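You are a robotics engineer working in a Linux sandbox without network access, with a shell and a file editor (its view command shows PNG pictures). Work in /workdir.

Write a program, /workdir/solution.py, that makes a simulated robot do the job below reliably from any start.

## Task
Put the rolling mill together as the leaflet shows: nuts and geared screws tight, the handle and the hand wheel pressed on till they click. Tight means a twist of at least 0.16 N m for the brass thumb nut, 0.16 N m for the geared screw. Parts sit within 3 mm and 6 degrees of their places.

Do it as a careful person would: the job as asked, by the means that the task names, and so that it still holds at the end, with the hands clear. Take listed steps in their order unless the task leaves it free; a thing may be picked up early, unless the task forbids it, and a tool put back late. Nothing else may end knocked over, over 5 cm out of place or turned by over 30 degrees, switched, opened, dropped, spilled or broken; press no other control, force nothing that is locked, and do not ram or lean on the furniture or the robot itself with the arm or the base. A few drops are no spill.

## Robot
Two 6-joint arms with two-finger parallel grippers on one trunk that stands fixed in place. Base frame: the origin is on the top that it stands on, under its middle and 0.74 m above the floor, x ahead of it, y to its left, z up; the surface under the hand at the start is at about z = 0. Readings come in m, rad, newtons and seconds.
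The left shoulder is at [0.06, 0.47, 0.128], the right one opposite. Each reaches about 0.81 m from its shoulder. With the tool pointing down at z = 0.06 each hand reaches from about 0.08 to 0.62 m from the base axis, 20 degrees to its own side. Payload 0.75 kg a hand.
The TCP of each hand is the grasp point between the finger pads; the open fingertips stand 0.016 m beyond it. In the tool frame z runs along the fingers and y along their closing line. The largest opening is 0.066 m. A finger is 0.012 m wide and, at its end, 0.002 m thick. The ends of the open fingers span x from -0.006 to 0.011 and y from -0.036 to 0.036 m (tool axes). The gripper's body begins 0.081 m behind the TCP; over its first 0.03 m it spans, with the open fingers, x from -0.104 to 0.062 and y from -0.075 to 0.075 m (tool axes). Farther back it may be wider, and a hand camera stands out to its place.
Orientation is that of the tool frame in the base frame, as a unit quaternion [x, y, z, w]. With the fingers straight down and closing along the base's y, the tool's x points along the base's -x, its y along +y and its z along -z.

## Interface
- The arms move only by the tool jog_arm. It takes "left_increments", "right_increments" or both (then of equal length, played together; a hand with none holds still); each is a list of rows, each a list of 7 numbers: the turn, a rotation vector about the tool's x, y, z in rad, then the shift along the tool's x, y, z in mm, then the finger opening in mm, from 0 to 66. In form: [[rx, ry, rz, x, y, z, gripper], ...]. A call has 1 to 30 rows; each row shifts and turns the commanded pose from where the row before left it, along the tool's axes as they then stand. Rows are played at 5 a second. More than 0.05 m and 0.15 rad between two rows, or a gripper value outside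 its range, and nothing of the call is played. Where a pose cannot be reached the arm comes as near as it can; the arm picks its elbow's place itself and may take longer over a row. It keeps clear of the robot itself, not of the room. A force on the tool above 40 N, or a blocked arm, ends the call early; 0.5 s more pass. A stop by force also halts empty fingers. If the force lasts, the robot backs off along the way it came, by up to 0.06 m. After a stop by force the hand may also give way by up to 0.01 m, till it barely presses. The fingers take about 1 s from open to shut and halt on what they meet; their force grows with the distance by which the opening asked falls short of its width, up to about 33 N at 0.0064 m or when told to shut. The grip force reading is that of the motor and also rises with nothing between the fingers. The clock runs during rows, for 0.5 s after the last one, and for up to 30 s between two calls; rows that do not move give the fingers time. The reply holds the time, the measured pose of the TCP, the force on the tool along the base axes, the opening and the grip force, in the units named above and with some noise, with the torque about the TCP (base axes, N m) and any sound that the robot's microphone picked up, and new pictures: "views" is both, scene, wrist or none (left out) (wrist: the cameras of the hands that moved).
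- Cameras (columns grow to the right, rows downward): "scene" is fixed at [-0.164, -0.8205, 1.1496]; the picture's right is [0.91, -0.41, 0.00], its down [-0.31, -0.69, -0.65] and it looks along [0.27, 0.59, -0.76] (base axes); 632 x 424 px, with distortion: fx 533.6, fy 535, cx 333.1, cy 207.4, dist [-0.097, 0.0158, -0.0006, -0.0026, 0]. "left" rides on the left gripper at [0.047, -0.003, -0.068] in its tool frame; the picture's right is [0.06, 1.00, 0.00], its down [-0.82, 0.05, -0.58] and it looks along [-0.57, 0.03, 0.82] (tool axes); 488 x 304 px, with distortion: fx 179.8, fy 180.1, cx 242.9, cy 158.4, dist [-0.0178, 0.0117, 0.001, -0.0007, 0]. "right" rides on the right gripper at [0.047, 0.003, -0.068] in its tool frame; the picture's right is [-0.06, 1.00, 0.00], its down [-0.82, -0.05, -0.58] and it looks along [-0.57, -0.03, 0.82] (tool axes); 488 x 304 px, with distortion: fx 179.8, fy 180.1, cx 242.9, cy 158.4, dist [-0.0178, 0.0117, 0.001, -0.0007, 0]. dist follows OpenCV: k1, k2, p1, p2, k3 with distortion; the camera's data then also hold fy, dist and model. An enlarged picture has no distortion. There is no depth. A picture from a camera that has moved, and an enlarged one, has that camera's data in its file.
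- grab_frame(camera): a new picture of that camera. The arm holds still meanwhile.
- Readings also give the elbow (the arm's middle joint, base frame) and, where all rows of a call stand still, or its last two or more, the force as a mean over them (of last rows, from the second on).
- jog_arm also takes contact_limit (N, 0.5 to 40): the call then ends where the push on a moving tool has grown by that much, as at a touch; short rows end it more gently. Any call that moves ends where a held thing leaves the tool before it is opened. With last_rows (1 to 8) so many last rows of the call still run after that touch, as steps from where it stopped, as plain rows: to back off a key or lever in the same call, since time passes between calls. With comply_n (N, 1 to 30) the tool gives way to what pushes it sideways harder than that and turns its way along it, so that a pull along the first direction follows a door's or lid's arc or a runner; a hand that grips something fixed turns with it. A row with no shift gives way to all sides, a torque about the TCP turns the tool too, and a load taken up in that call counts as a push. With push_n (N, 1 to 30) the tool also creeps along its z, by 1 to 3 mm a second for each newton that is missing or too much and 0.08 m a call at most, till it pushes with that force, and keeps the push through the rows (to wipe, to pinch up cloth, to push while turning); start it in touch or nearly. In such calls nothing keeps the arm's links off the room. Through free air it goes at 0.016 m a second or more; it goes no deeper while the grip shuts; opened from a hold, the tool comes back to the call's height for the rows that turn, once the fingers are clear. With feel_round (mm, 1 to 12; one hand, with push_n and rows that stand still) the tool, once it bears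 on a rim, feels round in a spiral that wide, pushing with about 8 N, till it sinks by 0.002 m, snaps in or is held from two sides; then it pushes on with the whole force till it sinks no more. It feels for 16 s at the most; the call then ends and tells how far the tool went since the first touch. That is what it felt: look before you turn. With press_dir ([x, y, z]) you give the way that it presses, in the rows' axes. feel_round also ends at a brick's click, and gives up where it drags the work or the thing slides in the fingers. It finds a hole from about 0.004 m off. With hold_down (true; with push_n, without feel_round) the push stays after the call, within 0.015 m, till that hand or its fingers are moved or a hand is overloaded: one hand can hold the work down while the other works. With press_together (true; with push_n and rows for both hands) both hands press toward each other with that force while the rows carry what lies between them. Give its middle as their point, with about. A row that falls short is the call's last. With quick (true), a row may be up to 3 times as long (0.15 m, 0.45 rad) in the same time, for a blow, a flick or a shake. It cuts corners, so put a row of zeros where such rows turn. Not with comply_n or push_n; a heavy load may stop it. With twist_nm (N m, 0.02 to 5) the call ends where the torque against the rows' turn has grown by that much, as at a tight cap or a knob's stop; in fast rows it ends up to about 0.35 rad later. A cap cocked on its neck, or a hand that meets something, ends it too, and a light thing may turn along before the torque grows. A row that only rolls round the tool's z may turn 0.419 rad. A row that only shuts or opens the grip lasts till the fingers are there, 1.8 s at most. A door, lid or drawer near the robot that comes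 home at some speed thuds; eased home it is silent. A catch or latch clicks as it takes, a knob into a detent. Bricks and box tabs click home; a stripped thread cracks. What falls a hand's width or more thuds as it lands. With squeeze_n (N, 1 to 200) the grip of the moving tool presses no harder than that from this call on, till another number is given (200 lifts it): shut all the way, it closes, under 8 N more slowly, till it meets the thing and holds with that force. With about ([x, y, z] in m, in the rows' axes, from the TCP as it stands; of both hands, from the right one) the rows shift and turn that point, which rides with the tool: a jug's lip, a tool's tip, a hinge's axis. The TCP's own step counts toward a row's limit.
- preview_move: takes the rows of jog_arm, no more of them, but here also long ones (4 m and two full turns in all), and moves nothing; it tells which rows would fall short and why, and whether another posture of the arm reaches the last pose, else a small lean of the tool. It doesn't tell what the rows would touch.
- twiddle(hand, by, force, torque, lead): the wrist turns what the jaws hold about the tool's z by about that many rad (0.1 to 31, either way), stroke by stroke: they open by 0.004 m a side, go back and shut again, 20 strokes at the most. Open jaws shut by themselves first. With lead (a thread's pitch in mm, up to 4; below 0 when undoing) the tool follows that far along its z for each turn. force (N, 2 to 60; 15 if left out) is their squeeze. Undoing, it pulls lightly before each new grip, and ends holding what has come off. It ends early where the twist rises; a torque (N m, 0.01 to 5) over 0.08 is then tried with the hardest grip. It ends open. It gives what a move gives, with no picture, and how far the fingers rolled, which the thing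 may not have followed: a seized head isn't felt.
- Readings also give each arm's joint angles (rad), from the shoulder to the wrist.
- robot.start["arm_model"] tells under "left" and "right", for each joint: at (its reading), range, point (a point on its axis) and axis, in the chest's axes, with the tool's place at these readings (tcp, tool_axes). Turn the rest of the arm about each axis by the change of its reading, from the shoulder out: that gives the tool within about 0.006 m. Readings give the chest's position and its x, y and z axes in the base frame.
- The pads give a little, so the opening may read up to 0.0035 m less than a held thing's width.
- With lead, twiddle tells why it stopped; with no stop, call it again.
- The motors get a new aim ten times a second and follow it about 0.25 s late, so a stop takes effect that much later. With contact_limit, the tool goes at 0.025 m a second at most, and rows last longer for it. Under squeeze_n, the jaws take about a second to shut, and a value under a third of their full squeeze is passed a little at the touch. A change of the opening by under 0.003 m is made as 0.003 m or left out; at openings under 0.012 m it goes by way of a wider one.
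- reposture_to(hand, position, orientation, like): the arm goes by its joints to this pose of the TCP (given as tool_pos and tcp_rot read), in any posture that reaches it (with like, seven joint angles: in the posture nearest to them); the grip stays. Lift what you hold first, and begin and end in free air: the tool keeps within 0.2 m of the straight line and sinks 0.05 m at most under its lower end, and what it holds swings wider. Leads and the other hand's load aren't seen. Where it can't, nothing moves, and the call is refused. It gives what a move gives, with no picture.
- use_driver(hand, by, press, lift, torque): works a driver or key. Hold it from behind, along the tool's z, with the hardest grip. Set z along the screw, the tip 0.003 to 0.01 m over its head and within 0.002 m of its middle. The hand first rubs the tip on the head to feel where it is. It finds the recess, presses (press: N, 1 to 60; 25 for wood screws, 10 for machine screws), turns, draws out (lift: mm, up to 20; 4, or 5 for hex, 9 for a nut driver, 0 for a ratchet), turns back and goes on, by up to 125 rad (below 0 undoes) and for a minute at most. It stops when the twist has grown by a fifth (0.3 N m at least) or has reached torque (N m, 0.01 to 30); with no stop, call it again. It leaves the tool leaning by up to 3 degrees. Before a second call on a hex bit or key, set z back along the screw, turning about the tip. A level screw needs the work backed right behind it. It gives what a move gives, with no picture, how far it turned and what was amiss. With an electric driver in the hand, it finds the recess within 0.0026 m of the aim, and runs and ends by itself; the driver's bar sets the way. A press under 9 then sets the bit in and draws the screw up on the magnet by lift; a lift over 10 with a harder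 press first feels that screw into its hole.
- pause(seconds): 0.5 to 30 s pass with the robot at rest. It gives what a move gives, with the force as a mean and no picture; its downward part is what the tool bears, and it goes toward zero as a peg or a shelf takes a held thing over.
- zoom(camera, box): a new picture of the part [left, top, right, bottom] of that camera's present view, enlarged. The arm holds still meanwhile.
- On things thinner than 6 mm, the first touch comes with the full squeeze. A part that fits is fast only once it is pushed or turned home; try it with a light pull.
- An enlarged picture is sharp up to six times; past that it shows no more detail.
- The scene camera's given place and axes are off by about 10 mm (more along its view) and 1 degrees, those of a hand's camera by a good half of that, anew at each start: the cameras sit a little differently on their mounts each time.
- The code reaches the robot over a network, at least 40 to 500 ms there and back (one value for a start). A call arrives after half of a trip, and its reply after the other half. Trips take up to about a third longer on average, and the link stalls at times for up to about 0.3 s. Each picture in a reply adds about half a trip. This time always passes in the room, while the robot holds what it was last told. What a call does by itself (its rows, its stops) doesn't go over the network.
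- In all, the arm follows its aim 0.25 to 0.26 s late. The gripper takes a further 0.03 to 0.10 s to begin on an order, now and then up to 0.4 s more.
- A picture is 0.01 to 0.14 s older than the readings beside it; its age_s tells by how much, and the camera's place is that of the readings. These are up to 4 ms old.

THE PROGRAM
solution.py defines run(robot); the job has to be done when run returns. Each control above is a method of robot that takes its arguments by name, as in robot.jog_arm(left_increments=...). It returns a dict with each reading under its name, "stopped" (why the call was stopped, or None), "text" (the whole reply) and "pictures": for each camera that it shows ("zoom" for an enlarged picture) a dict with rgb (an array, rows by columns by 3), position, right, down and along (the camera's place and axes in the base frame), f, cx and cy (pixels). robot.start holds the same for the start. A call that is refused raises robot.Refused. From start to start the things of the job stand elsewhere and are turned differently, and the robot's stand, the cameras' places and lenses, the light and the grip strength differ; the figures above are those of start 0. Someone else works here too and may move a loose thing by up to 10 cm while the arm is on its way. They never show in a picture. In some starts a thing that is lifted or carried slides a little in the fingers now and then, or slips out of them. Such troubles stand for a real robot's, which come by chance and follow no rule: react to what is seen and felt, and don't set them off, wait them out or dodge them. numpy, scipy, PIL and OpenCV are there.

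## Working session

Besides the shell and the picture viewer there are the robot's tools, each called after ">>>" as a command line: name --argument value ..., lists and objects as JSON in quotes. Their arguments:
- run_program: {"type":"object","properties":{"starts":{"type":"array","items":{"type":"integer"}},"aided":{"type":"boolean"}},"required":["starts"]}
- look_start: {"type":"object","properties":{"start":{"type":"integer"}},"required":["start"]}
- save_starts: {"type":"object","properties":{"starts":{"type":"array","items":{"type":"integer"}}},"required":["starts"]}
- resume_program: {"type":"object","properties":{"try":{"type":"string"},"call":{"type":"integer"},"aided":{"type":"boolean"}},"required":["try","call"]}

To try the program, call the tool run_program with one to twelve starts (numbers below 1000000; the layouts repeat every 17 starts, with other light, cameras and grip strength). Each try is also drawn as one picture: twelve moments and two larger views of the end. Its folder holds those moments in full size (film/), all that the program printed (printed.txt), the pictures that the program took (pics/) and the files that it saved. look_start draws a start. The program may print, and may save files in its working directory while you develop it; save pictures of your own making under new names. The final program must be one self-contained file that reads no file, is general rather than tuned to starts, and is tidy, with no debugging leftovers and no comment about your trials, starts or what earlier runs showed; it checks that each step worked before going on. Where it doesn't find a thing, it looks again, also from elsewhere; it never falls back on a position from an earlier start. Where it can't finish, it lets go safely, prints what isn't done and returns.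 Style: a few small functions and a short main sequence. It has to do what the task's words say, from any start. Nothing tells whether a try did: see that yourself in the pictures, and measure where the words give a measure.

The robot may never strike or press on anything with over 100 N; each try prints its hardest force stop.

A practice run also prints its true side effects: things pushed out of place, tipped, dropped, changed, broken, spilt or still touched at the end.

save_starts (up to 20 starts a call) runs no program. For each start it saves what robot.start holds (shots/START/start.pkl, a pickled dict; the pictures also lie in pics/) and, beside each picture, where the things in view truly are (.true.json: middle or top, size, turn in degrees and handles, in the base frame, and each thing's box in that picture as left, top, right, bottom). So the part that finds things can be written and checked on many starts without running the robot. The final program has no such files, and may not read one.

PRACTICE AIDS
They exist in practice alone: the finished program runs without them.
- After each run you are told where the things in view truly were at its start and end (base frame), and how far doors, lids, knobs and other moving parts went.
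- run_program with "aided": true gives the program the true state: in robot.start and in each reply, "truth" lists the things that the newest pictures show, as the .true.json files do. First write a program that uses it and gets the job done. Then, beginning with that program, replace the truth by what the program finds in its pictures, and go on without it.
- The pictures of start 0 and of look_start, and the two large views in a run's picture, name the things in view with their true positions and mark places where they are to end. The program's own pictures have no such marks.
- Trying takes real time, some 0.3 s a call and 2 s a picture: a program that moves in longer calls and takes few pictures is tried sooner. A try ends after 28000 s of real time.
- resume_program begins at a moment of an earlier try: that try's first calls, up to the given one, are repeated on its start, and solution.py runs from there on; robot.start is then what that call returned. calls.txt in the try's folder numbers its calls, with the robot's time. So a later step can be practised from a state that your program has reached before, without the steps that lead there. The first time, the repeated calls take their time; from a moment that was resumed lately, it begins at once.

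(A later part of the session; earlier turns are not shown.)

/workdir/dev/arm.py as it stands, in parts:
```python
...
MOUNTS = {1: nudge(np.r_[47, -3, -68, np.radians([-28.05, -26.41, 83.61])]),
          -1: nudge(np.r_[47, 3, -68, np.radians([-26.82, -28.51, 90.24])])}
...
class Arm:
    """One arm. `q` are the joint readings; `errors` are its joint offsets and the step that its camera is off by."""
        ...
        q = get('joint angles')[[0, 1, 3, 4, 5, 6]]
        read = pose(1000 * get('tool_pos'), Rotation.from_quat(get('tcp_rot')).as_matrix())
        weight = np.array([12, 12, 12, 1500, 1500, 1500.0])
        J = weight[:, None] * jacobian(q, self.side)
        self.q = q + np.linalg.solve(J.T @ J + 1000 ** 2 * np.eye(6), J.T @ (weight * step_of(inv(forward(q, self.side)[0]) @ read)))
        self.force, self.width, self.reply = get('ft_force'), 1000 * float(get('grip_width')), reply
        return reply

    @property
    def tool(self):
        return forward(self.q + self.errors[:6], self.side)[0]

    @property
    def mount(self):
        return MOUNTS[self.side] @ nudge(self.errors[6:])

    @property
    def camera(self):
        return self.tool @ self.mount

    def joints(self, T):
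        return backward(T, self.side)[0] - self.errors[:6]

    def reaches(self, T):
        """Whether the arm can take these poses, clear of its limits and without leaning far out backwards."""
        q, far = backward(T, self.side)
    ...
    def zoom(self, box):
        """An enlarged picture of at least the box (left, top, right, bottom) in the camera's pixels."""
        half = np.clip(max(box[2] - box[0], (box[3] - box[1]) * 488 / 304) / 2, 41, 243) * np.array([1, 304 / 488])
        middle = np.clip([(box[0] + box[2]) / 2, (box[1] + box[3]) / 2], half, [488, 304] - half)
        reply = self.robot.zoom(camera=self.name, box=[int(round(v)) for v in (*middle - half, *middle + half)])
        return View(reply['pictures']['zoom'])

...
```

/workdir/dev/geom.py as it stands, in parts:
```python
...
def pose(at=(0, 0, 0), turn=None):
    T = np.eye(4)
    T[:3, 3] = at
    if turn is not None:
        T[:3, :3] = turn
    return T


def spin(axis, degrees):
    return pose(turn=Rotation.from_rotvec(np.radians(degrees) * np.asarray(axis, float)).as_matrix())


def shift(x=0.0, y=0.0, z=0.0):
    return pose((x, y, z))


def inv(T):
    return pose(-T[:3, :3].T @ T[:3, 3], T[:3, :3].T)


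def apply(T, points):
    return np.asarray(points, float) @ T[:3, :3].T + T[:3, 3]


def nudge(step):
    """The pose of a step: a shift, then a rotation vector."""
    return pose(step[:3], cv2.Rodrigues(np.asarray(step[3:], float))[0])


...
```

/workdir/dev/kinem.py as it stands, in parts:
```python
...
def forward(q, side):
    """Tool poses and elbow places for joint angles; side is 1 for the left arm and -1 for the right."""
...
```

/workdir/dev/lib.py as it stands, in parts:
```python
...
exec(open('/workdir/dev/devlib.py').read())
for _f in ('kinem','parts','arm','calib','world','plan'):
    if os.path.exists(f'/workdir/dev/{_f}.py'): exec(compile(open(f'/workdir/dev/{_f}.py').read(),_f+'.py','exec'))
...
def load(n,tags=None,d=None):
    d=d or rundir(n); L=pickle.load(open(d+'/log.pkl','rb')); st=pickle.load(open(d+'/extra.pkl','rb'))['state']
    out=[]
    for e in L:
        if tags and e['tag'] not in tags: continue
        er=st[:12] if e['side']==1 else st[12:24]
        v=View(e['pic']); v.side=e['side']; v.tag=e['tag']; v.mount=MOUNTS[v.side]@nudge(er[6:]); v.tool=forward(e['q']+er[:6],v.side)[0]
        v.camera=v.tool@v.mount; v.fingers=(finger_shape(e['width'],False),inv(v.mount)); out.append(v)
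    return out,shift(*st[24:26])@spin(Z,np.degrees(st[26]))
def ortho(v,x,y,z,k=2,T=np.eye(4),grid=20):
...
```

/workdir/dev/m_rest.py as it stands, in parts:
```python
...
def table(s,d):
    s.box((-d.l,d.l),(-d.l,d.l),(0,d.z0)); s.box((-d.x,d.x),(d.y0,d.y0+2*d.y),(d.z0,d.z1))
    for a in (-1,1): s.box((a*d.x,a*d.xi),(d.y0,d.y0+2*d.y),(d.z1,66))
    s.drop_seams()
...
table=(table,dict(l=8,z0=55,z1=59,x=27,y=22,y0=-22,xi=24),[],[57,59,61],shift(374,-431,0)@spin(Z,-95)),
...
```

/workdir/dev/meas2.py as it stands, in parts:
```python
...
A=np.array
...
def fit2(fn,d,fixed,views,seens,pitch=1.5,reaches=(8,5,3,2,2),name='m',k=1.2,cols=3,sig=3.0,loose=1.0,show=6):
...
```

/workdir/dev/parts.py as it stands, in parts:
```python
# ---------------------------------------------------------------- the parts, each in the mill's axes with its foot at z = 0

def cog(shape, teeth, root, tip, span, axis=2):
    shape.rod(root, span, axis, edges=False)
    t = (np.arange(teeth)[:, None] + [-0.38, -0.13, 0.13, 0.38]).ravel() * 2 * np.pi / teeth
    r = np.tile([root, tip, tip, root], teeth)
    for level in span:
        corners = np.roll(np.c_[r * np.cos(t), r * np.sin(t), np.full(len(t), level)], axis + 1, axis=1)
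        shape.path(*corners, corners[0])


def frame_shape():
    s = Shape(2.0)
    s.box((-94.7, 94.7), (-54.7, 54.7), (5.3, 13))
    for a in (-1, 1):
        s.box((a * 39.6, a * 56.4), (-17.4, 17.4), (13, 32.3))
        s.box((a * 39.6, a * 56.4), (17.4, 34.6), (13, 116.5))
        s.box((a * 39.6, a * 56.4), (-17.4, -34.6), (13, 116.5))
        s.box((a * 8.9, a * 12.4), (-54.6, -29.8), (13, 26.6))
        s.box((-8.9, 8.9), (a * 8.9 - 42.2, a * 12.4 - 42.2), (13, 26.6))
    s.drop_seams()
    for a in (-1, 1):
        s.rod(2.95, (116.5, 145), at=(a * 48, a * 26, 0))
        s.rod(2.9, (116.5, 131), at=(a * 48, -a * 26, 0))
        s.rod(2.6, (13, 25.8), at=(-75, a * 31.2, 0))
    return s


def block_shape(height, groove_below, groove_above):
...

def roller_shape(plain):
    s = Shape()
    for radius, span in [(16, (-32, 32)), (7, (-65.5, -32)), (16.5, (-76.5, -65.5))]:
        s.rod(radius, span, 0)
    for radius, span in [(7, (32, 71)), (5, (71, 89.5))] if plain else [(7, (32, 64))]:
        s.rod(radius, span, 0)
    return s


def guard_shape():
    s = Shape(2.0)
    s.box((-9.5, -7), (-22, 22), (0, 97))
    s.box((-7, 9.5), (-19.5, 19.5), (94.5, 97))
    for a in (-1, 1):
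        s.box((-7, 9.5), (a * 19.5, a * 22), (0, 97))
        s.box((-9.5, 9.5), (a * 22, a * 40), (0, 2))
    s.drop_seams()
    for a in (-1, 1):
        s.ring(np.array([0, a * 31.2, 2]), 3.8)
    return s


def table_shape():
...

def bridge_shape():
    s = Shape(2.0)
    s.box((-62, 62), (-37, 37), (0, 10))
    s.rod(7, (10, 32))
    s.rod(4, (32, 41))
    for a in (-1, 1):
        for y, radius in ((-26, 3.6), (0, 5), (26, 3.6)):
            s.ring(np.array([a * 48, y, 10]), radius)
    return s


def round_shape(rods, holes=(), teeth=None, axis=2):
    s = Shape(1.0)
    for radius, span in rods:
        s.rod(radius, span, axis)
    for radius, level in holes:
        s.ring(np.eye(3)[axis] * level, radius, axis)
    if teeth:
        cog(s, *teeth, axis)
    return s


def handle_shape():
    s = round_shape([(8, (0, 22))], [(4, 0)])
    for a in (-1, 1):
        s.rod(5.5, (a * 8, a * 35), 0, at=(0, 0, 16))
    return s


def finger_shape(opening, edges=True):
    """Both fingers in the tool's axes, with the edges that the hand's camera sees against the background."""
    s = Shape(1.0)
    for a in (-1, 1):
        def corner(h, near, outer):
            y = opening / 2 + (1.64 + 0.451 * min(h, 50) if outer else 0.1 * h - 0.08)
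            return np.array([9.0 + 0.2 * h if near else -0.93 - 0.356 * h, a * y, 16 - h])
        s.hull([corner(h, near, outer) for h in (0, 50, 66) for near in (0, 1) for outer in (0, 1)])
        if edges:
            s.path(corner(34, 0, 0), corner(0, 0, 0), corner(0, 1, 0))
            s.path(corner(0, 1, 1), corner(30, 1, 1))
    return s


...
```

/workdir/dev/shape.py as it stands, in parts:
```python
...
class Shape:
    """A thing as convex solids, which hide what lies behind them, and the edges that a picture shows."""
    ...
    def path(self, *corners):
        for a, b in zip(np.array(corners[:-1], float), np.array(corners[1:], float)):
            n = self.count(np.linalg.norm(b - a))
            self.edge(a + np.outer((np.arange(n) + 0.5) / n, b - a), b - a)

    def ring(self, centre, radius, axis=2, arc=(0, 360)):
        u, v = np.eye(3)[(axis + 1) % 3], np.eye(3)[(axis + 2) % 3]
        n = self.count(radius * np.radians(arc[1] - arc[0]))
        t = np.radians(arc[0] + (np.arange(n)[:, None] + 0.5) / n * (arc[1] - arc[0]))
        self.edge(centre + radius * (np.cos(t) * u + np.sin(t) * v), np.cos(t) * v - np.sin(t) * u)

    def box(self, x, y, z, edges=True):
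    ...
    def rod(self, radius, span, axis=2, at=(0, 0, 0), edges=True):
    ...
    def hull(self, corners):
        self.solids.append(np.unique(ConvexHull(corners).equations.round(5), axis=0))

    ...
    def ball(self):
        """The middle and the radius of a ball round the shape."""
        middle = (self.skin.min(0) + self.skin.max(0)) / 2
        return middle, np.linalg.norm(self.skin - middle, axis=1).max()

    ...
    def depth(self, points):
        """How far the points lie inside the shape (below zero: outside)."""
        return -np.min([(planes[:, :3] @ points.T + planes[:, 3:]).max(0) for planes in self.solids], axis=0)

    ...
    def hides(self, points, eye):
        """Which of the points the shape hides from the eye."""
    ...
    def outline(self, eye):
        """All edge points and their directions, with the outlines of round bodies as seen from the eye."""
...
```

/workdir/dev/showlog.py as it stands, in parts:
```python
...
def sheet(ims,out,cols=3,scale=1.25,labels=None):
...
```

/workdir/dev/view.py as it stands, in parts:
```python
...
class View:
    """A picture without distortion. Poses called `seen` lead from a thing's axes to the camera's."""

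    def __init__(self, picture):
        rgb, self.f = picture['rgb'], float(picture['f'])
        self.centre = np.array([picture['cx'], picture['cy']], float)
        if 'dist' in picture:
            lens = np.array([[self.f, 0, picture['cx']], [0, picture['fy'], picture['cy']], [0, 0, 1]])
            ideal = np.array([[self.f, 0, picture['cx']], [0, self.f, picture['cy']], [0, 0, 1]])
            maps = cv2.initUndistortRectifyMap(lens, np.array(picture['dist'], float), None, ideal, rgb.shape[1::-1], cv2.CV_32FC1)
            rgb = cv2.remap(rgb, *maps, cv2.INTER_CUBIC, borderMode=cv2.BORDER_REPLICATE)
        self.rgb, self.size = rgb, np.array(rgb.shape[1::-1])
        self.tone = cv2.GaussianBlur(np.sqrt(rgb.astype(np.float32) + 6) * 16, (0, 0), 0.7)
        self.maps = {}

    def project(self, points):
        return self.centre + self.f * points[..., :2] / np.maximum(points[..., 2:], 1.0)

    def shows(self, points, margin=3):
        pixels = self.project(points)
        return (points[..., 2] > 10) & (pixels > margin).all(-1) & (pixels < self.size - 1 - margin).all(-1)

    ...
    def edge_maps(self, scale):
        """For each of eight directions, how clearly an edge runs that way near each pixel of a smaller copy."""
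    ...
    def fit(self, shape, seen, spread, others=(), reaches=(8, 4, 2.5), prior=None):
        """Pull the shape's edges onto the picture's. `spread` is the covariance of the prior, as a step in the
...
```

View /workdir/pics/m.png

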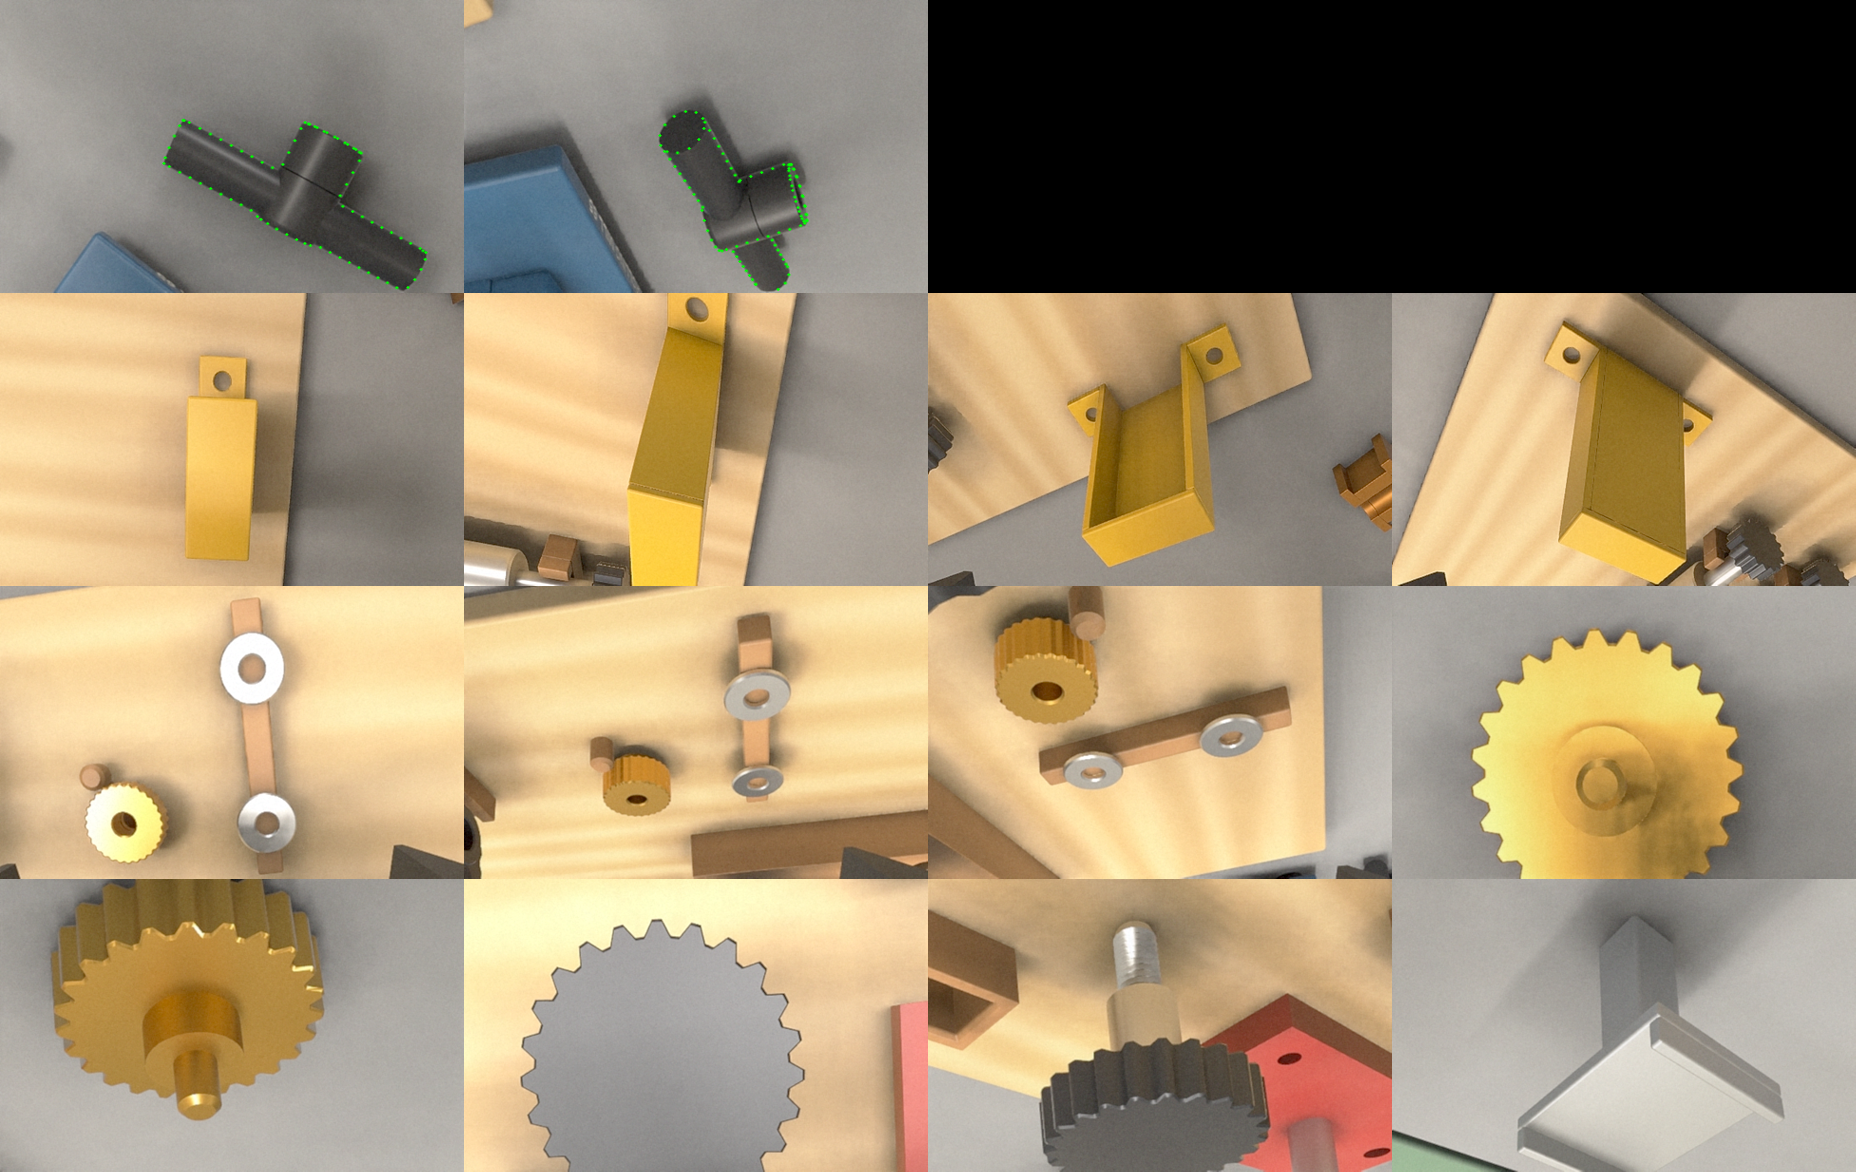

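```bash
cd /workdir/dev
cat > t2.py <<'E'
from lib import *
ims=[]
for n in (0,1,2,4,7,8,9,11):
    V,F=load(n,['survey'])
    ims.append(np.hstack([ortho(V[9],(440,640),(-240,20),0,1.0,grid=40),ortho(V[3],(440,640),(20,340),0,1.0,grid=40)]))
sheet(ims,'../pics/m.png',3,1,labels=(0,1,2,4,7,8,9,11))
im=[cv2.imread('../pics/m.png')]
import itertools
S=[cv2.imread(f'../shots/{n}/pics/000_scene.png') for n in (2,4,9)]
cv2.imwrite('../pics/m.png',np.vstack([im[0],cv2.resize(np.hstack(S),(im[0].shape[1],389))]))
E
python3 t2.py
```

```text
(no output)
```

View /workdir/pics/m.png

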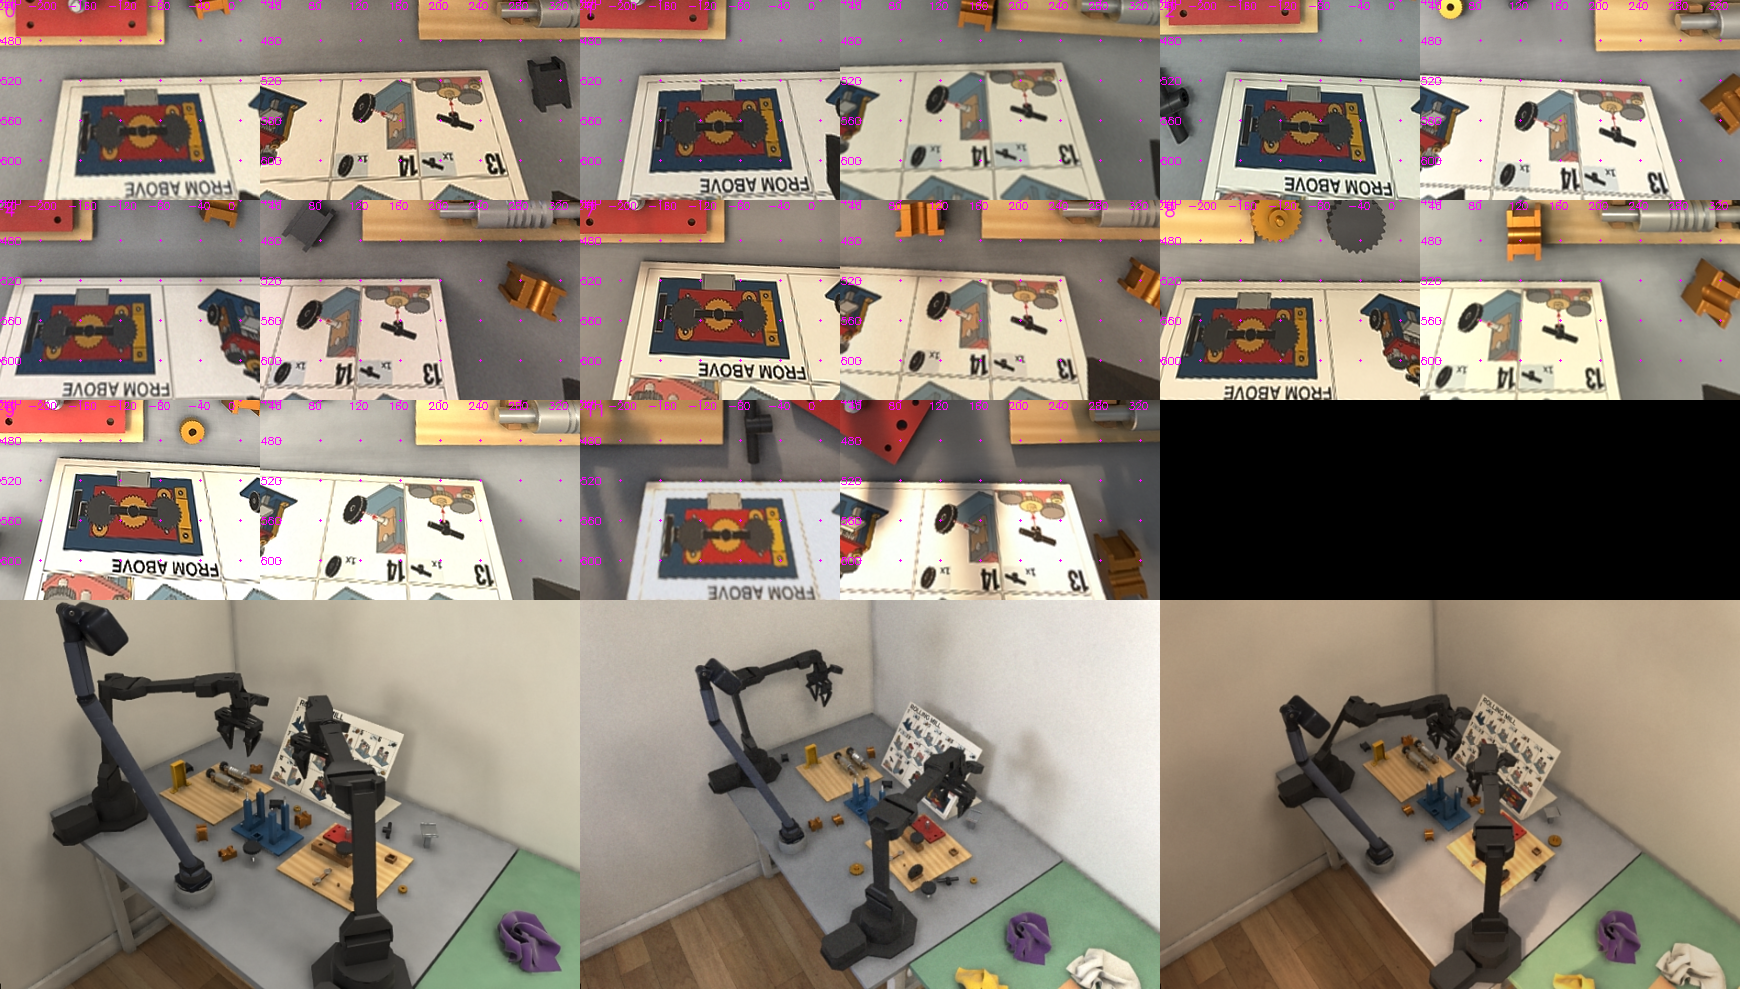

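```bash
cd /workdir/dev; cat > m_leaf.py <<'E'
from meas2 import *
def leaf(s,d):
    up=A([np.sin(np.radians(d.t)),0,np.cos(np.radians(d.t))]); P=lambda y,h: up*h+[0,y,d.z]
    s.path(P(-d.w,250),P(-d.w,0),P(d.w,0),P(d.w,250))
    s.path(P(-d.w+5,d.h1),P(d.w-5,d.h1))
    for y in (d.y1,d.y2,d.y3): s.path(P(y,8),P(y,d.h1-3))
    s.box((100,101),(0,1),(-5,-4),edges=False)
d=dict(t=25,w=212,z=2,h1=92,y1=-65,y2=70,y3=138)
for t in (20,28,35):
  d['t']=t;views=[];seens=[]
  for n,y,x in ((4,-10,519),(8,-16,521),(11,40,521)):
    V,F=load(n,['survey'])
    for i in (3,9):
        views.append(V[i]); seens.append(inv(V[i].camera)@shift(x,y))
  fit2(leaf,d,['z'],views,seens,pitch=4,reaches=(16,12,10,8,6,4,3,2,2),loose=2,sig=10,k=1)
E
python3 m_leaf.py
```

```text
m t=29.7 w=212.3 h1=80.4 y1=-66.5 y2=69.3 y3=135.9 med 0.1
m t=29.7 w=211.9? h1=93.9 y1=-67.2 y2=68.8 y3=135.4 med 0.11
m t=29.8 w=211.9? h1=96.8 y1=-67.1 y2=68.9 y3=135.4 med 0.1
```

View /workdir/pics/m.png

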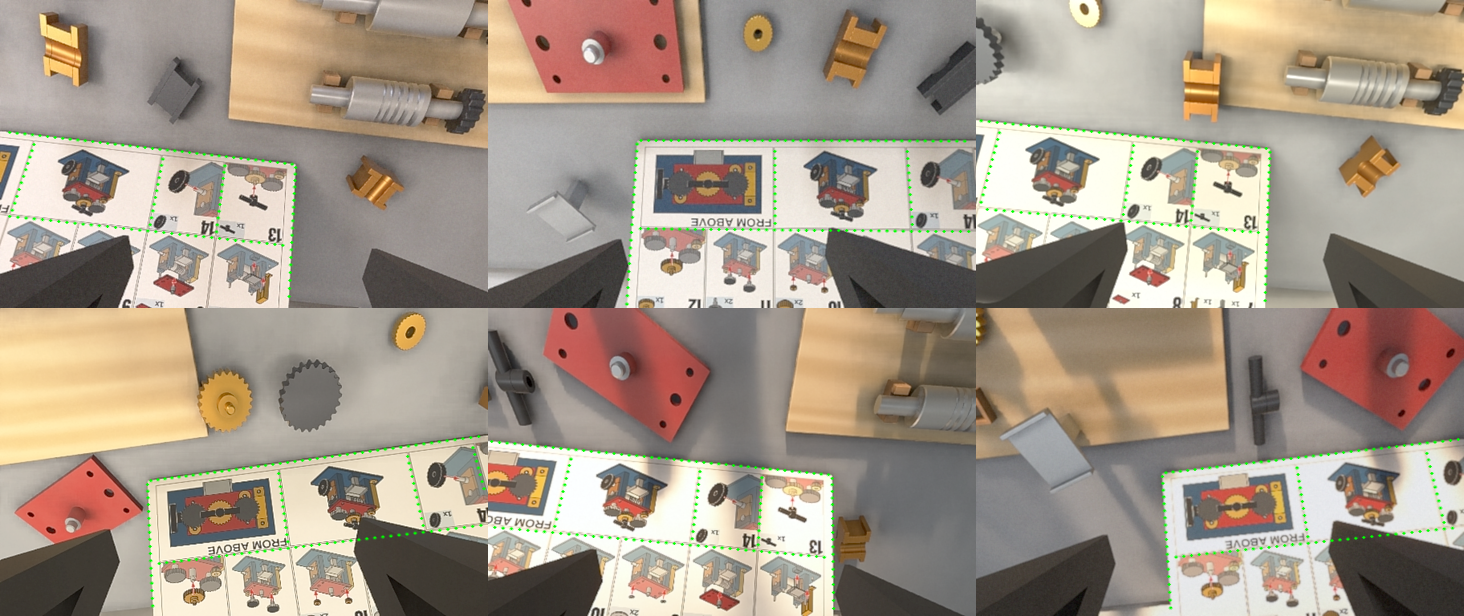

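```bash
cd /workdir/dev; python3 - <<'E'
s=open('parts.py').read()
a=s.index('def cog('); b=s.index('def frame_shape')
s=s[:a]+s[b:]
a=s.index('def roller_shape'); b=s.index('def guard_shape')
s=s[:a]+s[b:]
a=s.index('def bridge_shape'); b=s.index('def finger_shape')
s=s[:a]+'''def bridge_shape():
    s = Shape(2.0)
    s.box((-62, 62), (-37, 37), (0, 9.7))
    s.rod(8.05, (9.7, 31.7))
    s.rod(5, (31.7, 40.6))
    for a in (-1, 1):
        for y, radius in ((-26, 3.45), (0, 5.3), (26, 3.45)):
            s.ring(np.array([a * 48, y, 9.7]), radius)
    return s


def round_shape(*rods, hole=0.0, cog=None, pitch=1.0):
    """Rods (radius, from, to) along z, with a hole through them; cog is (teeth, root, tip, from, to)."""
    s = Shape(pitch)
    for radius, *span in rods:
        s.rod(radius, span)
    if cog:
        teeth, root, tip, *span = cog
        s.rod(root, span, edges=False)
        t = (np.arange(teeth)[:, None] + [-0.38, -0.13, 0.13, 0.38]).ravel() * 2 * np.pi / teeth
        r = np.tile([root, tip, tip, root], teeth)
        for level in span:
            corners = np.c_[r * np.cos(t), r * np.sin(t), np.full(len(t), level)]
            s.path(*corners, corners[0])
    for level in (s.points[:, 2].min(), s.points[:, 2].max()) if hole else ():
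        s.ring(Z * level, hole)
    return s


def roller_shape(*ends):
    return round_shape((16.6, -76.7, -65.6), (7, -65.6, -32), (16, -32, 32), *ends, pitch=1.5)


def handle_shape():
    s = round_shape((8.5, 0, 25.5))
    s.ring(np.zeros(3), 4.2)
    for a in (-1, 1):
        s.rod(5.9, (a * 6, a * 35.8), 0, at=(0, 0, 19))
    return s


def board_shape(*boxes):
    s = Shape(3.0)
    s.box((-135, 135), (-135, 135), (0, BOARD))
    for x, y, top in boxes:
        s.box(x, y, (BOARD, top))
    return s


def leaflet_shape():
    s, up = Shape(4.0), np.array([0.497, 0, 0.868])
    s.hull([up * h + [x, y, 2] for h in (0, 320) for x in (0, 5) for y in (-212, 212)])
    s.box((5, 170), (-212, 212), (0, 4), edges=False)
    for line in ([(-212, 320), (-212, 0), (212, 0), (212, 320), (-212, 320)], [(-207, 95), (207, 95)],
                 *[[(y, 8), (y, 92)] for y in (-67, 69, 135.5)]):
        s.path(*[up * h + [0, y, 2] for y, h in line])
    return s


'''+s[b:]
s=s.replace('''foot at z = 0

''','''foot at z = 0

BOARD = 9.0


''',1)
open('parts.py','w').write(s)
E
cat > t2.py <<'E'
from lib import *
def rests(sh,com,sym):
    H=ConvexHull(sh.points); E=H.equations; out={}
    for eq,tri in zip(E,H.simplices):
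        p=sh.points[tri]; ar=np.linalg.norm(np.cross(p[1]-p[0],p[2]-p[0]))/2
        n=eq[:3]; key=tuple(np.round([np.hypot(n[0],n[1]),0,n[2]] if sym==0 else [abs(n[0]),abs(n[1]),n[2]],1))
        o=out.setdefault(key,[0,n,-(eq[:3]@com+eq[3])]); o[0]+=ar
    return [(round(v[0]),v[1].round(2),round(v[2],1)) for k,v in sorted(out.items(),key=lambda kv:-kv[1][0])][:6]
for n,sh,com,sym in (('table',table_shape(),[0,0,40],1),('screw',round_shape((4.8,0,20),(7.6,20,41),(23.5,41,52)),[0,0,42],0),('gear',round_shape((23.5,0,11),(8.6,11,19),(3.9,19,30)),[0,0,6],0),('handle',handle_shape(),[0,0,16],1),('bridge',bridge_shape(),[0,0,6],1),('wheel',round_shape((9.6,0,10.3),(28.5,10.3,21.6)),[0,0,15],0),('guard',guard_shape(),[0,0,45],1)):
    print(n,rests(sh,np.array(com),sym))
E
python3 t2.py
```

```text
table [(3783, array([-0.  , -0.97, -0.25]), np.float64(17.6)), (3315, array([-0.95, -0.  , -0.32]), np.float64(20.5)), (2357, array([-0.,  0.,  1.]), np.float64(26.0)), (1177, array([-0.,  1.,  0.]), np.float64(22.0)), (966, array([-1., -0., -0.]), np.float64(26.8)), (255, array([ 0., -0., -1.]), np.float64(40.0))]
screw [(4005, array([-0.61, -0.68, -0.42]), np.float64(21.8)), (1734, array([ 0., -0.,  1.]), np.float64(10.0)), (1624, array([-0.59, -0.8 , -0.  ]), np.float64(23.5)), (72, array([-0.,  0., -1.]), np.float64(42.0))]
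gear [(2349, array([0.51, 0.48, 0.72]), np.float64(19.9)), (1734, array([ 0.,  0., -1.]), np.float64(6.0)), (1624, array([ 0.37, -0.93, -0.  ]), np.float64(23.5)), (47, array([ 0., -0.,  1.]), np.float64(24.0))]
handle [(1859, array([-0.07, -1.  ,  0.  ]), np.float64(8.5)), (632, array([0.03, 0.03, 1.  ]), np.float64(9.8)), (226, array([ 0., -0., -1.]), np.float64(16.0)), (218, array([-1., -0.,  0.]), np.float64(35.8)), (150, array([-0.43, -0.08, -0.9 ]), np.float64(18.1)), (116, array([-0.43,  0.19, -0.88]), np.float64(18.1))]
bridge [(9174, array([-0., -0., -1.]), np.float64(6.0)), (5522, array([ 0.  , -0.69,  0.72]), np.float64(28.3)), (4801, array([-0.48, -0.  ,  0.88]), np.float64(32.8)), (2402, array([ 0.,  1., -0.]), np.float64(37.0)), (1432, array([1., 0., 0.]), np.float64(62.0)), (481, array([ 0.31, -0.31,  0.9 ]), np.float64(33.3))]
wheel [(2576, array([ 0.48,  0.02, -0.88]), np.float64(17.8)), (2551, array([ 0., -0.,  1.]), np.float64(6.6)), (2023, array([ 0.99, -0.11,  0.  ]), np.float64(28.5)), (289, array([ 0.,  0., -1.]), np.float64(15.0))]
guard [(12023, array([-1.,  0., -0.]), np.float64(9.5)), (3270, array([-0.  ,  0.98,  0.19]), np.float64(31.3)), (1518, array([ 0.,  0., -1.]), np.float64(45.0)), (833, array([-0.,  0.,  1.]), np.float64(52.0)), (288, array([-0.19,  0.96,  0.18]), np.float64(32.4)), (122, array([-0.15,  0.97,  0.18]), np.float64(32.2))]
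```

```bash
cd /workdir/dev; cat > kinds.py <<'E'
# ---------------------------------------------------------------- the kinds of things

class Kind:
    """`turn` is the turn about z, in degrees, that leaves it looking the same (0: any), `downs` are the directions
    in which it may rest on a top, the usual one first, and `rough` is its look from afar."""

    def __init__(self, name, shape, colour, turn, downs=(-Z,), count=1, rough=None, flips=False):
        self.name, self.shape, self.colour, self.turn, self.count = name, shape, colour, turn, count
        self.rough, self.flips = rough or shape, flips
        self.rests = [self.grounded(pose(turn=Rotation.align_vectors([-Z], [down])[0].as_matrix())) for down in downs]

    def grounded(self, T):
        """The pose, shifted so that the thing stands on z = 0 with its middle over the origin."""
        return shift(*-apply(T, self.shape.ball[0])[:2], -apply(T, self.shape.points)[:, 2].min()) @ T

    def headings(self, rest, step):
        """The turns about the vertical that look different in this rest."""
        upright, level = abs(rest[2, 2]) > 0.999, abs(rest[2, 2]) < 0.01
        return np.arange(0, (self.turn or step) if upright else 180 if level and self.flips else 360, step)


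class Thing:
    def __init__(self, kind, where):
        self.kind, self.pose, self.seat = kind, where, None

    @property
    def middle(self):
        return apply(self.pose, self.kind.shape.ball[0])


FRAME = Kind('frame', frame_shape(), 'blue', 360)
LEAFLET = Kind('leaflet', leaflet_shape(), None, 360)
ROLLER_BOARD = Kind('roller board', board_shape(*[((x + a * 7, x + a * 14.2), (y - 5.7, y + 5.7), 32) for x in (39, 101)
                                                  for y in (-48, 48) for a in (-1, 1)]), None, 360)
PARTS_BOARD = Kind('parts board', board_shape(
    ((-124.8, -49.8), (11.6, 19), 16.8), ((-88.5, -81.5), (-38.2, -31.2), 17), ((-14, 14), (-15, 110.4), 30.6),
    ((76, 101), (-100.7, -75.5), 23), ((-111.5, -61.3), (-107.7, -102.3), 16.5), ((-111.5, -61.3), (-90, -84.6), 16.5)), None, 360)

SHORT = Kind('short bearing', block_shape(22, False, True), 'brass', 180, (-Z, X, Y, Z), 2)
TALL = Kind('tall bearing', block_shape(35, True, True), 'brass', 180, (-Z, X, Y), 2, flips=True)
BLACK = Kind('pressure block', block_shape(18, True, False), 'black', 180, (-Z, X, Y, Z), 2)
PLAIN = Kind('plain roller', roller_shape((7, 32, 70), (4.9, 70, 88.5)), 'steel', 0, (X,))
GROOVED = Kind('grooved roller', roller_shape((7, 32, 64)), 'steel', 0, (X,))
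TABLE = Kind('feed table', table_shape(), 'steel', 180, (-Z, (0, 0.97, -0.25), (0.95, 0, -0.32), Z))
GUARD = Kind('gear guard', guard_shape(), 'brass', 360, (-Z, X, -X))
BRIDGE = Kind('bridge', bridge_shape(), 'red', 180)
WASHER = Kind('washer', round_shape((9, 0, 2), hole=3.9), 'steel', 0, count=2, flips=True)
NUT = Kind('thumb nut', round_shape((8, 0, 3), (10.8, 3, 14), hole=3.1), 'brass', 0, (-Z, X, Z), 2)
SCREW = Kind('geared screw', round_shape((4.8, 0, 20), (7.6, 20, 41), cog=(24, 21.2, 23.5, 41, 52)), 'black', 0,
             (-Z, (0.91, 0, -0.42), Z), 2, rough=round_shape((4.8, 0, 20), (7.6, 20, 41), (22.4, 41, 52)))
GEAR = Kind('brass gear', round_shape((8.6, 11, 19), (3.9, 19, 29), cog=(24, 21.2, 23.5, 0, 11)), 'brass', 0,
            (-Z, (0.7, 0, 0.72)), rough=round_shape((22.4, 0, 11), (8.6, 11, 19), (3.9, 19, 29)))
HANDLE = Kind('handle', handle_shape(), 'black', 180, (Y, -Z, Z))
WHEEL = Kind('hand wheel', round_shape((9.6, 0, 10.3), (28.5, 10.3, 21.6), hole=5.2), 'black', 0, (X, Z, (0.48, 0, -0.88)))
PARTS = (SHORT, PLAIN, TALL, GROOVED, BLACK, TABLE, GUARD, BRIDGE, WASHER, NUT, SCREW, GEAR, HANDLE, WHEEL)

# where the boards' holders may carry a part
HOLDERS = [(ROLLER_BOARD, PLAIN, shift(39, 0, 32) @ spin(X, 90)), (ROLLER_BOARD, GROOVED, shift(101, 0, 32) @ spin(X, 90)),
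           (PARTS_BOARD, WASHER, shift(-108.4, 15.3, 16.8)), (PARTS_BOARD, WASHER, shift(-66.2, 15.3, 16.8)),
           (PARTS_BOARD, SCREW, shift(0, 7.2, 11.5)), (PARTS_BOARD, SCREW, shift(0, 88.4, 11.5)),
           (PARTS_BOARD, WHEEL, shift(-86.4, -80.2, 37.3) @ spin(X, 90))]


E
cat > survey.py <<'E'
# ---------------------------------------------------------------- finding things in pictures from above

class Survey:
    """The edges of several pictures, laid over each other at any height above the table. Rows run along x."""
    CORNER, CELL, SIZE = np.array([-60.0, -640.0]), 2.0, (400, 640)

    def __init__(self, views, hiding):
        self.layers, self.levels = [], {}
        for view in views:
            ground = apply(inv(view.camera), self.grid(2))
            pixels = view.project(ground).astype(np.float32)
            flat = View(dict(rgb=cv2.remap(view.rgb, pixels, None, cv2.INTER_LINEAR, borderMode=cv2.BORDER_REFLECT), f=1, cx=0, cy=0))
            coarse = apply(inv(view.camera), self.grid(0.25))
            free = view.shows(coarse)
            for shape, seen in view.blockers(hiding):
                free[free] = ~shape.hides(apply(inv(seen), coarse[free]), inv(seen)[:3, 3])
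            free = cv2.resize(cv2.erode(free.astype(np.float32), np.ones((3, 3))), self.SIZE[::-1])
            maps = np.dstack([*flat.edge_maps(2), np.ones(self.SIZE)]) * free[..., None]
            self.layers.append((view.camera[:3, 3], np.split((255 * maps).astype(np.uint8), 3, axis=2)))

    def grid(self, fine=1):
        """Points of the table top, `fine` of them to a cell."""
        x, y = (self.CORNER[k] + (np.arange(int(self.SIZE[k] * fine)) + 0.5) * self.CELL / fine for k in (0, 1))
        return np.dstack(np.broadcast_arrays(x[:, None], y[None, :], 0.0))

    def level(self, z):
        if z not in self.levels:
            total = np.zeros((*self.SIZE, 9), np.uint16)
            for eye, maps in self.layers:
                k, (row, column) = 1 - z / eye[2], (eye[:2] - self.CORNER) / self.CELL - 0.5
                M = np.array([[k, 0, column * (1 - k)], [0, k, row * (1 - k)]])
                total += np.dstack([cv2.warpAffine(np.ascontiguousarray(part), M, self.SIZE[::-1]) for part in maps])
            count = total[..., 8:] / np.float32(255)
            self.levels[z] = np.ascontiguousarray(np.moveaxis(((total[..., :8] + 4) / (count + 0.15)).astype(np.uint8), 2, 0))
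        return self.levels[z]

    def score(self, shape, T, most=70):
        """For each cell, how well the edges that show from above are met when the pose T is shifted there."""
        eye = inv(T)[:3, :3] @ [0, 0, 5000]
        points, tangents = shape.outline(eye)
        keep = ~shape.hides(points, eye) & (np.abs(tangents @ T[2, :3]) < 0.6)
        points, tangents = apply(T, points[keep]), tangents[keep] @ T[:3, :3].T
        upper = shape.hides(apply(inv(T), points + [0, 0, 2.5]) , eye) | (shape.depth(apply(inv(T), points + [0, 0, 2.5])) > -0.3)
        points, tangents = points[~upper & (points[:, 2] < 120)], tangents[~upper & (points[:, 2] < 120)]
        total, (n, m) = np.zeros(self.SIZE, np.uint16), self.SIZE
        picks = np.linspace(0, len(points) - 1, min(most, len(points))).astype(int)
        for point, tangent in zip(points[picks], tangents[picks]):
            i, j = np.round(point[:2] / self.CELL).astype(int)
            edges = self.level(4 * int(round(point[2] / 4)))[int(round(np.arctan2(tangent[1], -tangent[0]) * 8 / np.pi)) % 8]
            total[max(0, -i):n - max(0, i), max(0, -j):m - max(0, j)] += edges[max(0, i):n - max(0, -i), max(0, j):m - max(0, -j)]
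        return total / np.float32(255 * len(picks))

    def propose(self, kind, rest, count, step=10, raised=None, most=70):
        """(score, pose) for the likeliest places of a kind in one rest; `raised` marks the cells on a board."""
        best, poses = np.zeros(self.SIZE, np.float32), []
        which = np.zeros(self.SIZE, np.uint16)
        for heading, z in itertools.product(kind.headings(rest, step), (0,) if raised is None else (0, BOARD)):
            poses.append(shift(z=z) @ spin(Z, heading) @ rest)
            score = self.score(kind.rough, poses[-1], most)
            better = (score > best) if raised is None else (score > best) & (raised == (z > 0))
            np.copyto(best, score, where=better)
            np.copyto(which, len(poses) - 1, where=better)
        peaks = np.argwhere((best == cv2.dilate(best, np.ones((13, 13)))) & (best > 0.2))
        peaks = peaks[np.argsort(-best[tuple(peaks.T)])[:count]]
        return [(best[i, j], shift(*self.CORNER + (np.array([i, j]) + 0.5) * self.CELL) @ poses[which[i, j]]) for i, j in peaks]


E
python3 - <<'E'
s=open('view.py').read()
s=s.replace('''    def shows(self''','''    @property
    def camera(self):
        return forward(self.q + self.arm.errors[:6], self.arm.side)[0] @ self.arm.mount

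    def blockers(self, things):
        """The fingers and these things, as (shape, seen)."""
        back = inv(self.camera)
        return [(finger_shape(self.width, edges=False), inv(self.arm.mount))] + [(thing.kind.shape, back @ thing.pose) for thing in things]

    def shows(self''',1)
s=s.replace('''    def __init__(self, picture):
        rgb, self.f = picture['rgb'], float(picture['f'])
        self.centre = np.array([picture['cx'], picture['cy']], float)
''','''    def __init__(self, picture, arm=None):
        rgb, self.f = picture['rgb'], float(picture['f'])
        self.centre = np.array([picture['cx'], picture['cy']], float)
        if arm:
            self.arm, self.q, self.width = arm, arm.q, arm.width
''')
a=s.index("        if 'dist' in picture:"); b=s.index("        self.rgb, self.size")
s=s[:a]+s[b:]
open('view.py','w').write(s)
s=open('arm.py').read()
s=s.replace("View(reply['pictures']['zoom'])","View(reply['pictures']['zoom'], self)")
open('arm.py','w').write(s)
s=open('lib.py').read()
s=s.replace("('kinem','parts','arm','calib','world','plan')","('kinem','parts','kinds','arm','calib','survey','world','plan')")
s=s.replace("""        v=View(e['pic']); v.side=e['side']; v.tag=e['tag']; v.mount=MOUNTS[v.side]@nudge(er[6:]); v.tool=forward(e['q']+er[:6],v.side)[0]
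        v.camera=v.tool@v.mount; v.fingers=(finger_shape(e['width'],False),inv(v.mount)); out.append(v)""","""        a=Arm.__new__(Arm); a.side=e['side']; a.errors=er; a.q=e['q']; a.width=e['width']
        v=View(e['pic'],a); v.side=e['side']; v.tag=e['tag']; v.fingers=v.blockers([])[0]; out.append(v)""")
open('lib.py','w').write(s)
E
cat > t3.py <<'E'
from lib import *
yaw=lambda T: round(np.degrees(np.arctan2(T[1,0],T[0,0])))
for n in map(int,sys.argv[1:]):
    V,F=load(n,['survey']); t=time.time()
    S=Survey(V,[Thing(FRAME,F)]); print(n,'built',round(time.time()-t,1))
    for k in (LEAFLET,ROLLER_BOARD,PARTS_BOARD):
        P=S.propose(k,k.rests[0],3,step=1.5,most=200); print('  ',k.name,[(round(float(s),2),T[:2,3].round(),yaw(T)) for s,T in P],round(time.time()-t,1))
E
python3 t3.py 3 8
```

```text
3 built 3.6
   leaflet [(0.64, array([ 363., -559.]), 90), (0.49, array([528.,  51.]), 2), (0.45, array([528.,  47.]), -179)] 7.5
   roller board [(0.56, array([ 347., -225.]), 0), (0.56, array([337., 295.]), 0), (0.36, array([383., 295.]), 0)] 11.6
   parts board [(0.54, array([ 347., -225.]), 0), (0.41, array([337., 295.]), -90), (0.32, array([ 347., -193.]), 180)] 15.9
8 built 3.3
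   leaflet [(0.62, array([367., 595.]), -90), (0.62, array([329., 595.]), -90), (0.56, array([523.,  -5.]), 0)] 9.6
   roller board [(0.56, array([ 345., -279.]), 180), (0.56, array([347., 261.]), 0), (0.38, array([381.,  -9.]), 180)] 14.3
   parts board [(0.54, array([ 345., -279.]), 0), (0.43, array([347., 261.]), -90), (0.32, array([ 311., -279.]), -90)] 21.9
```

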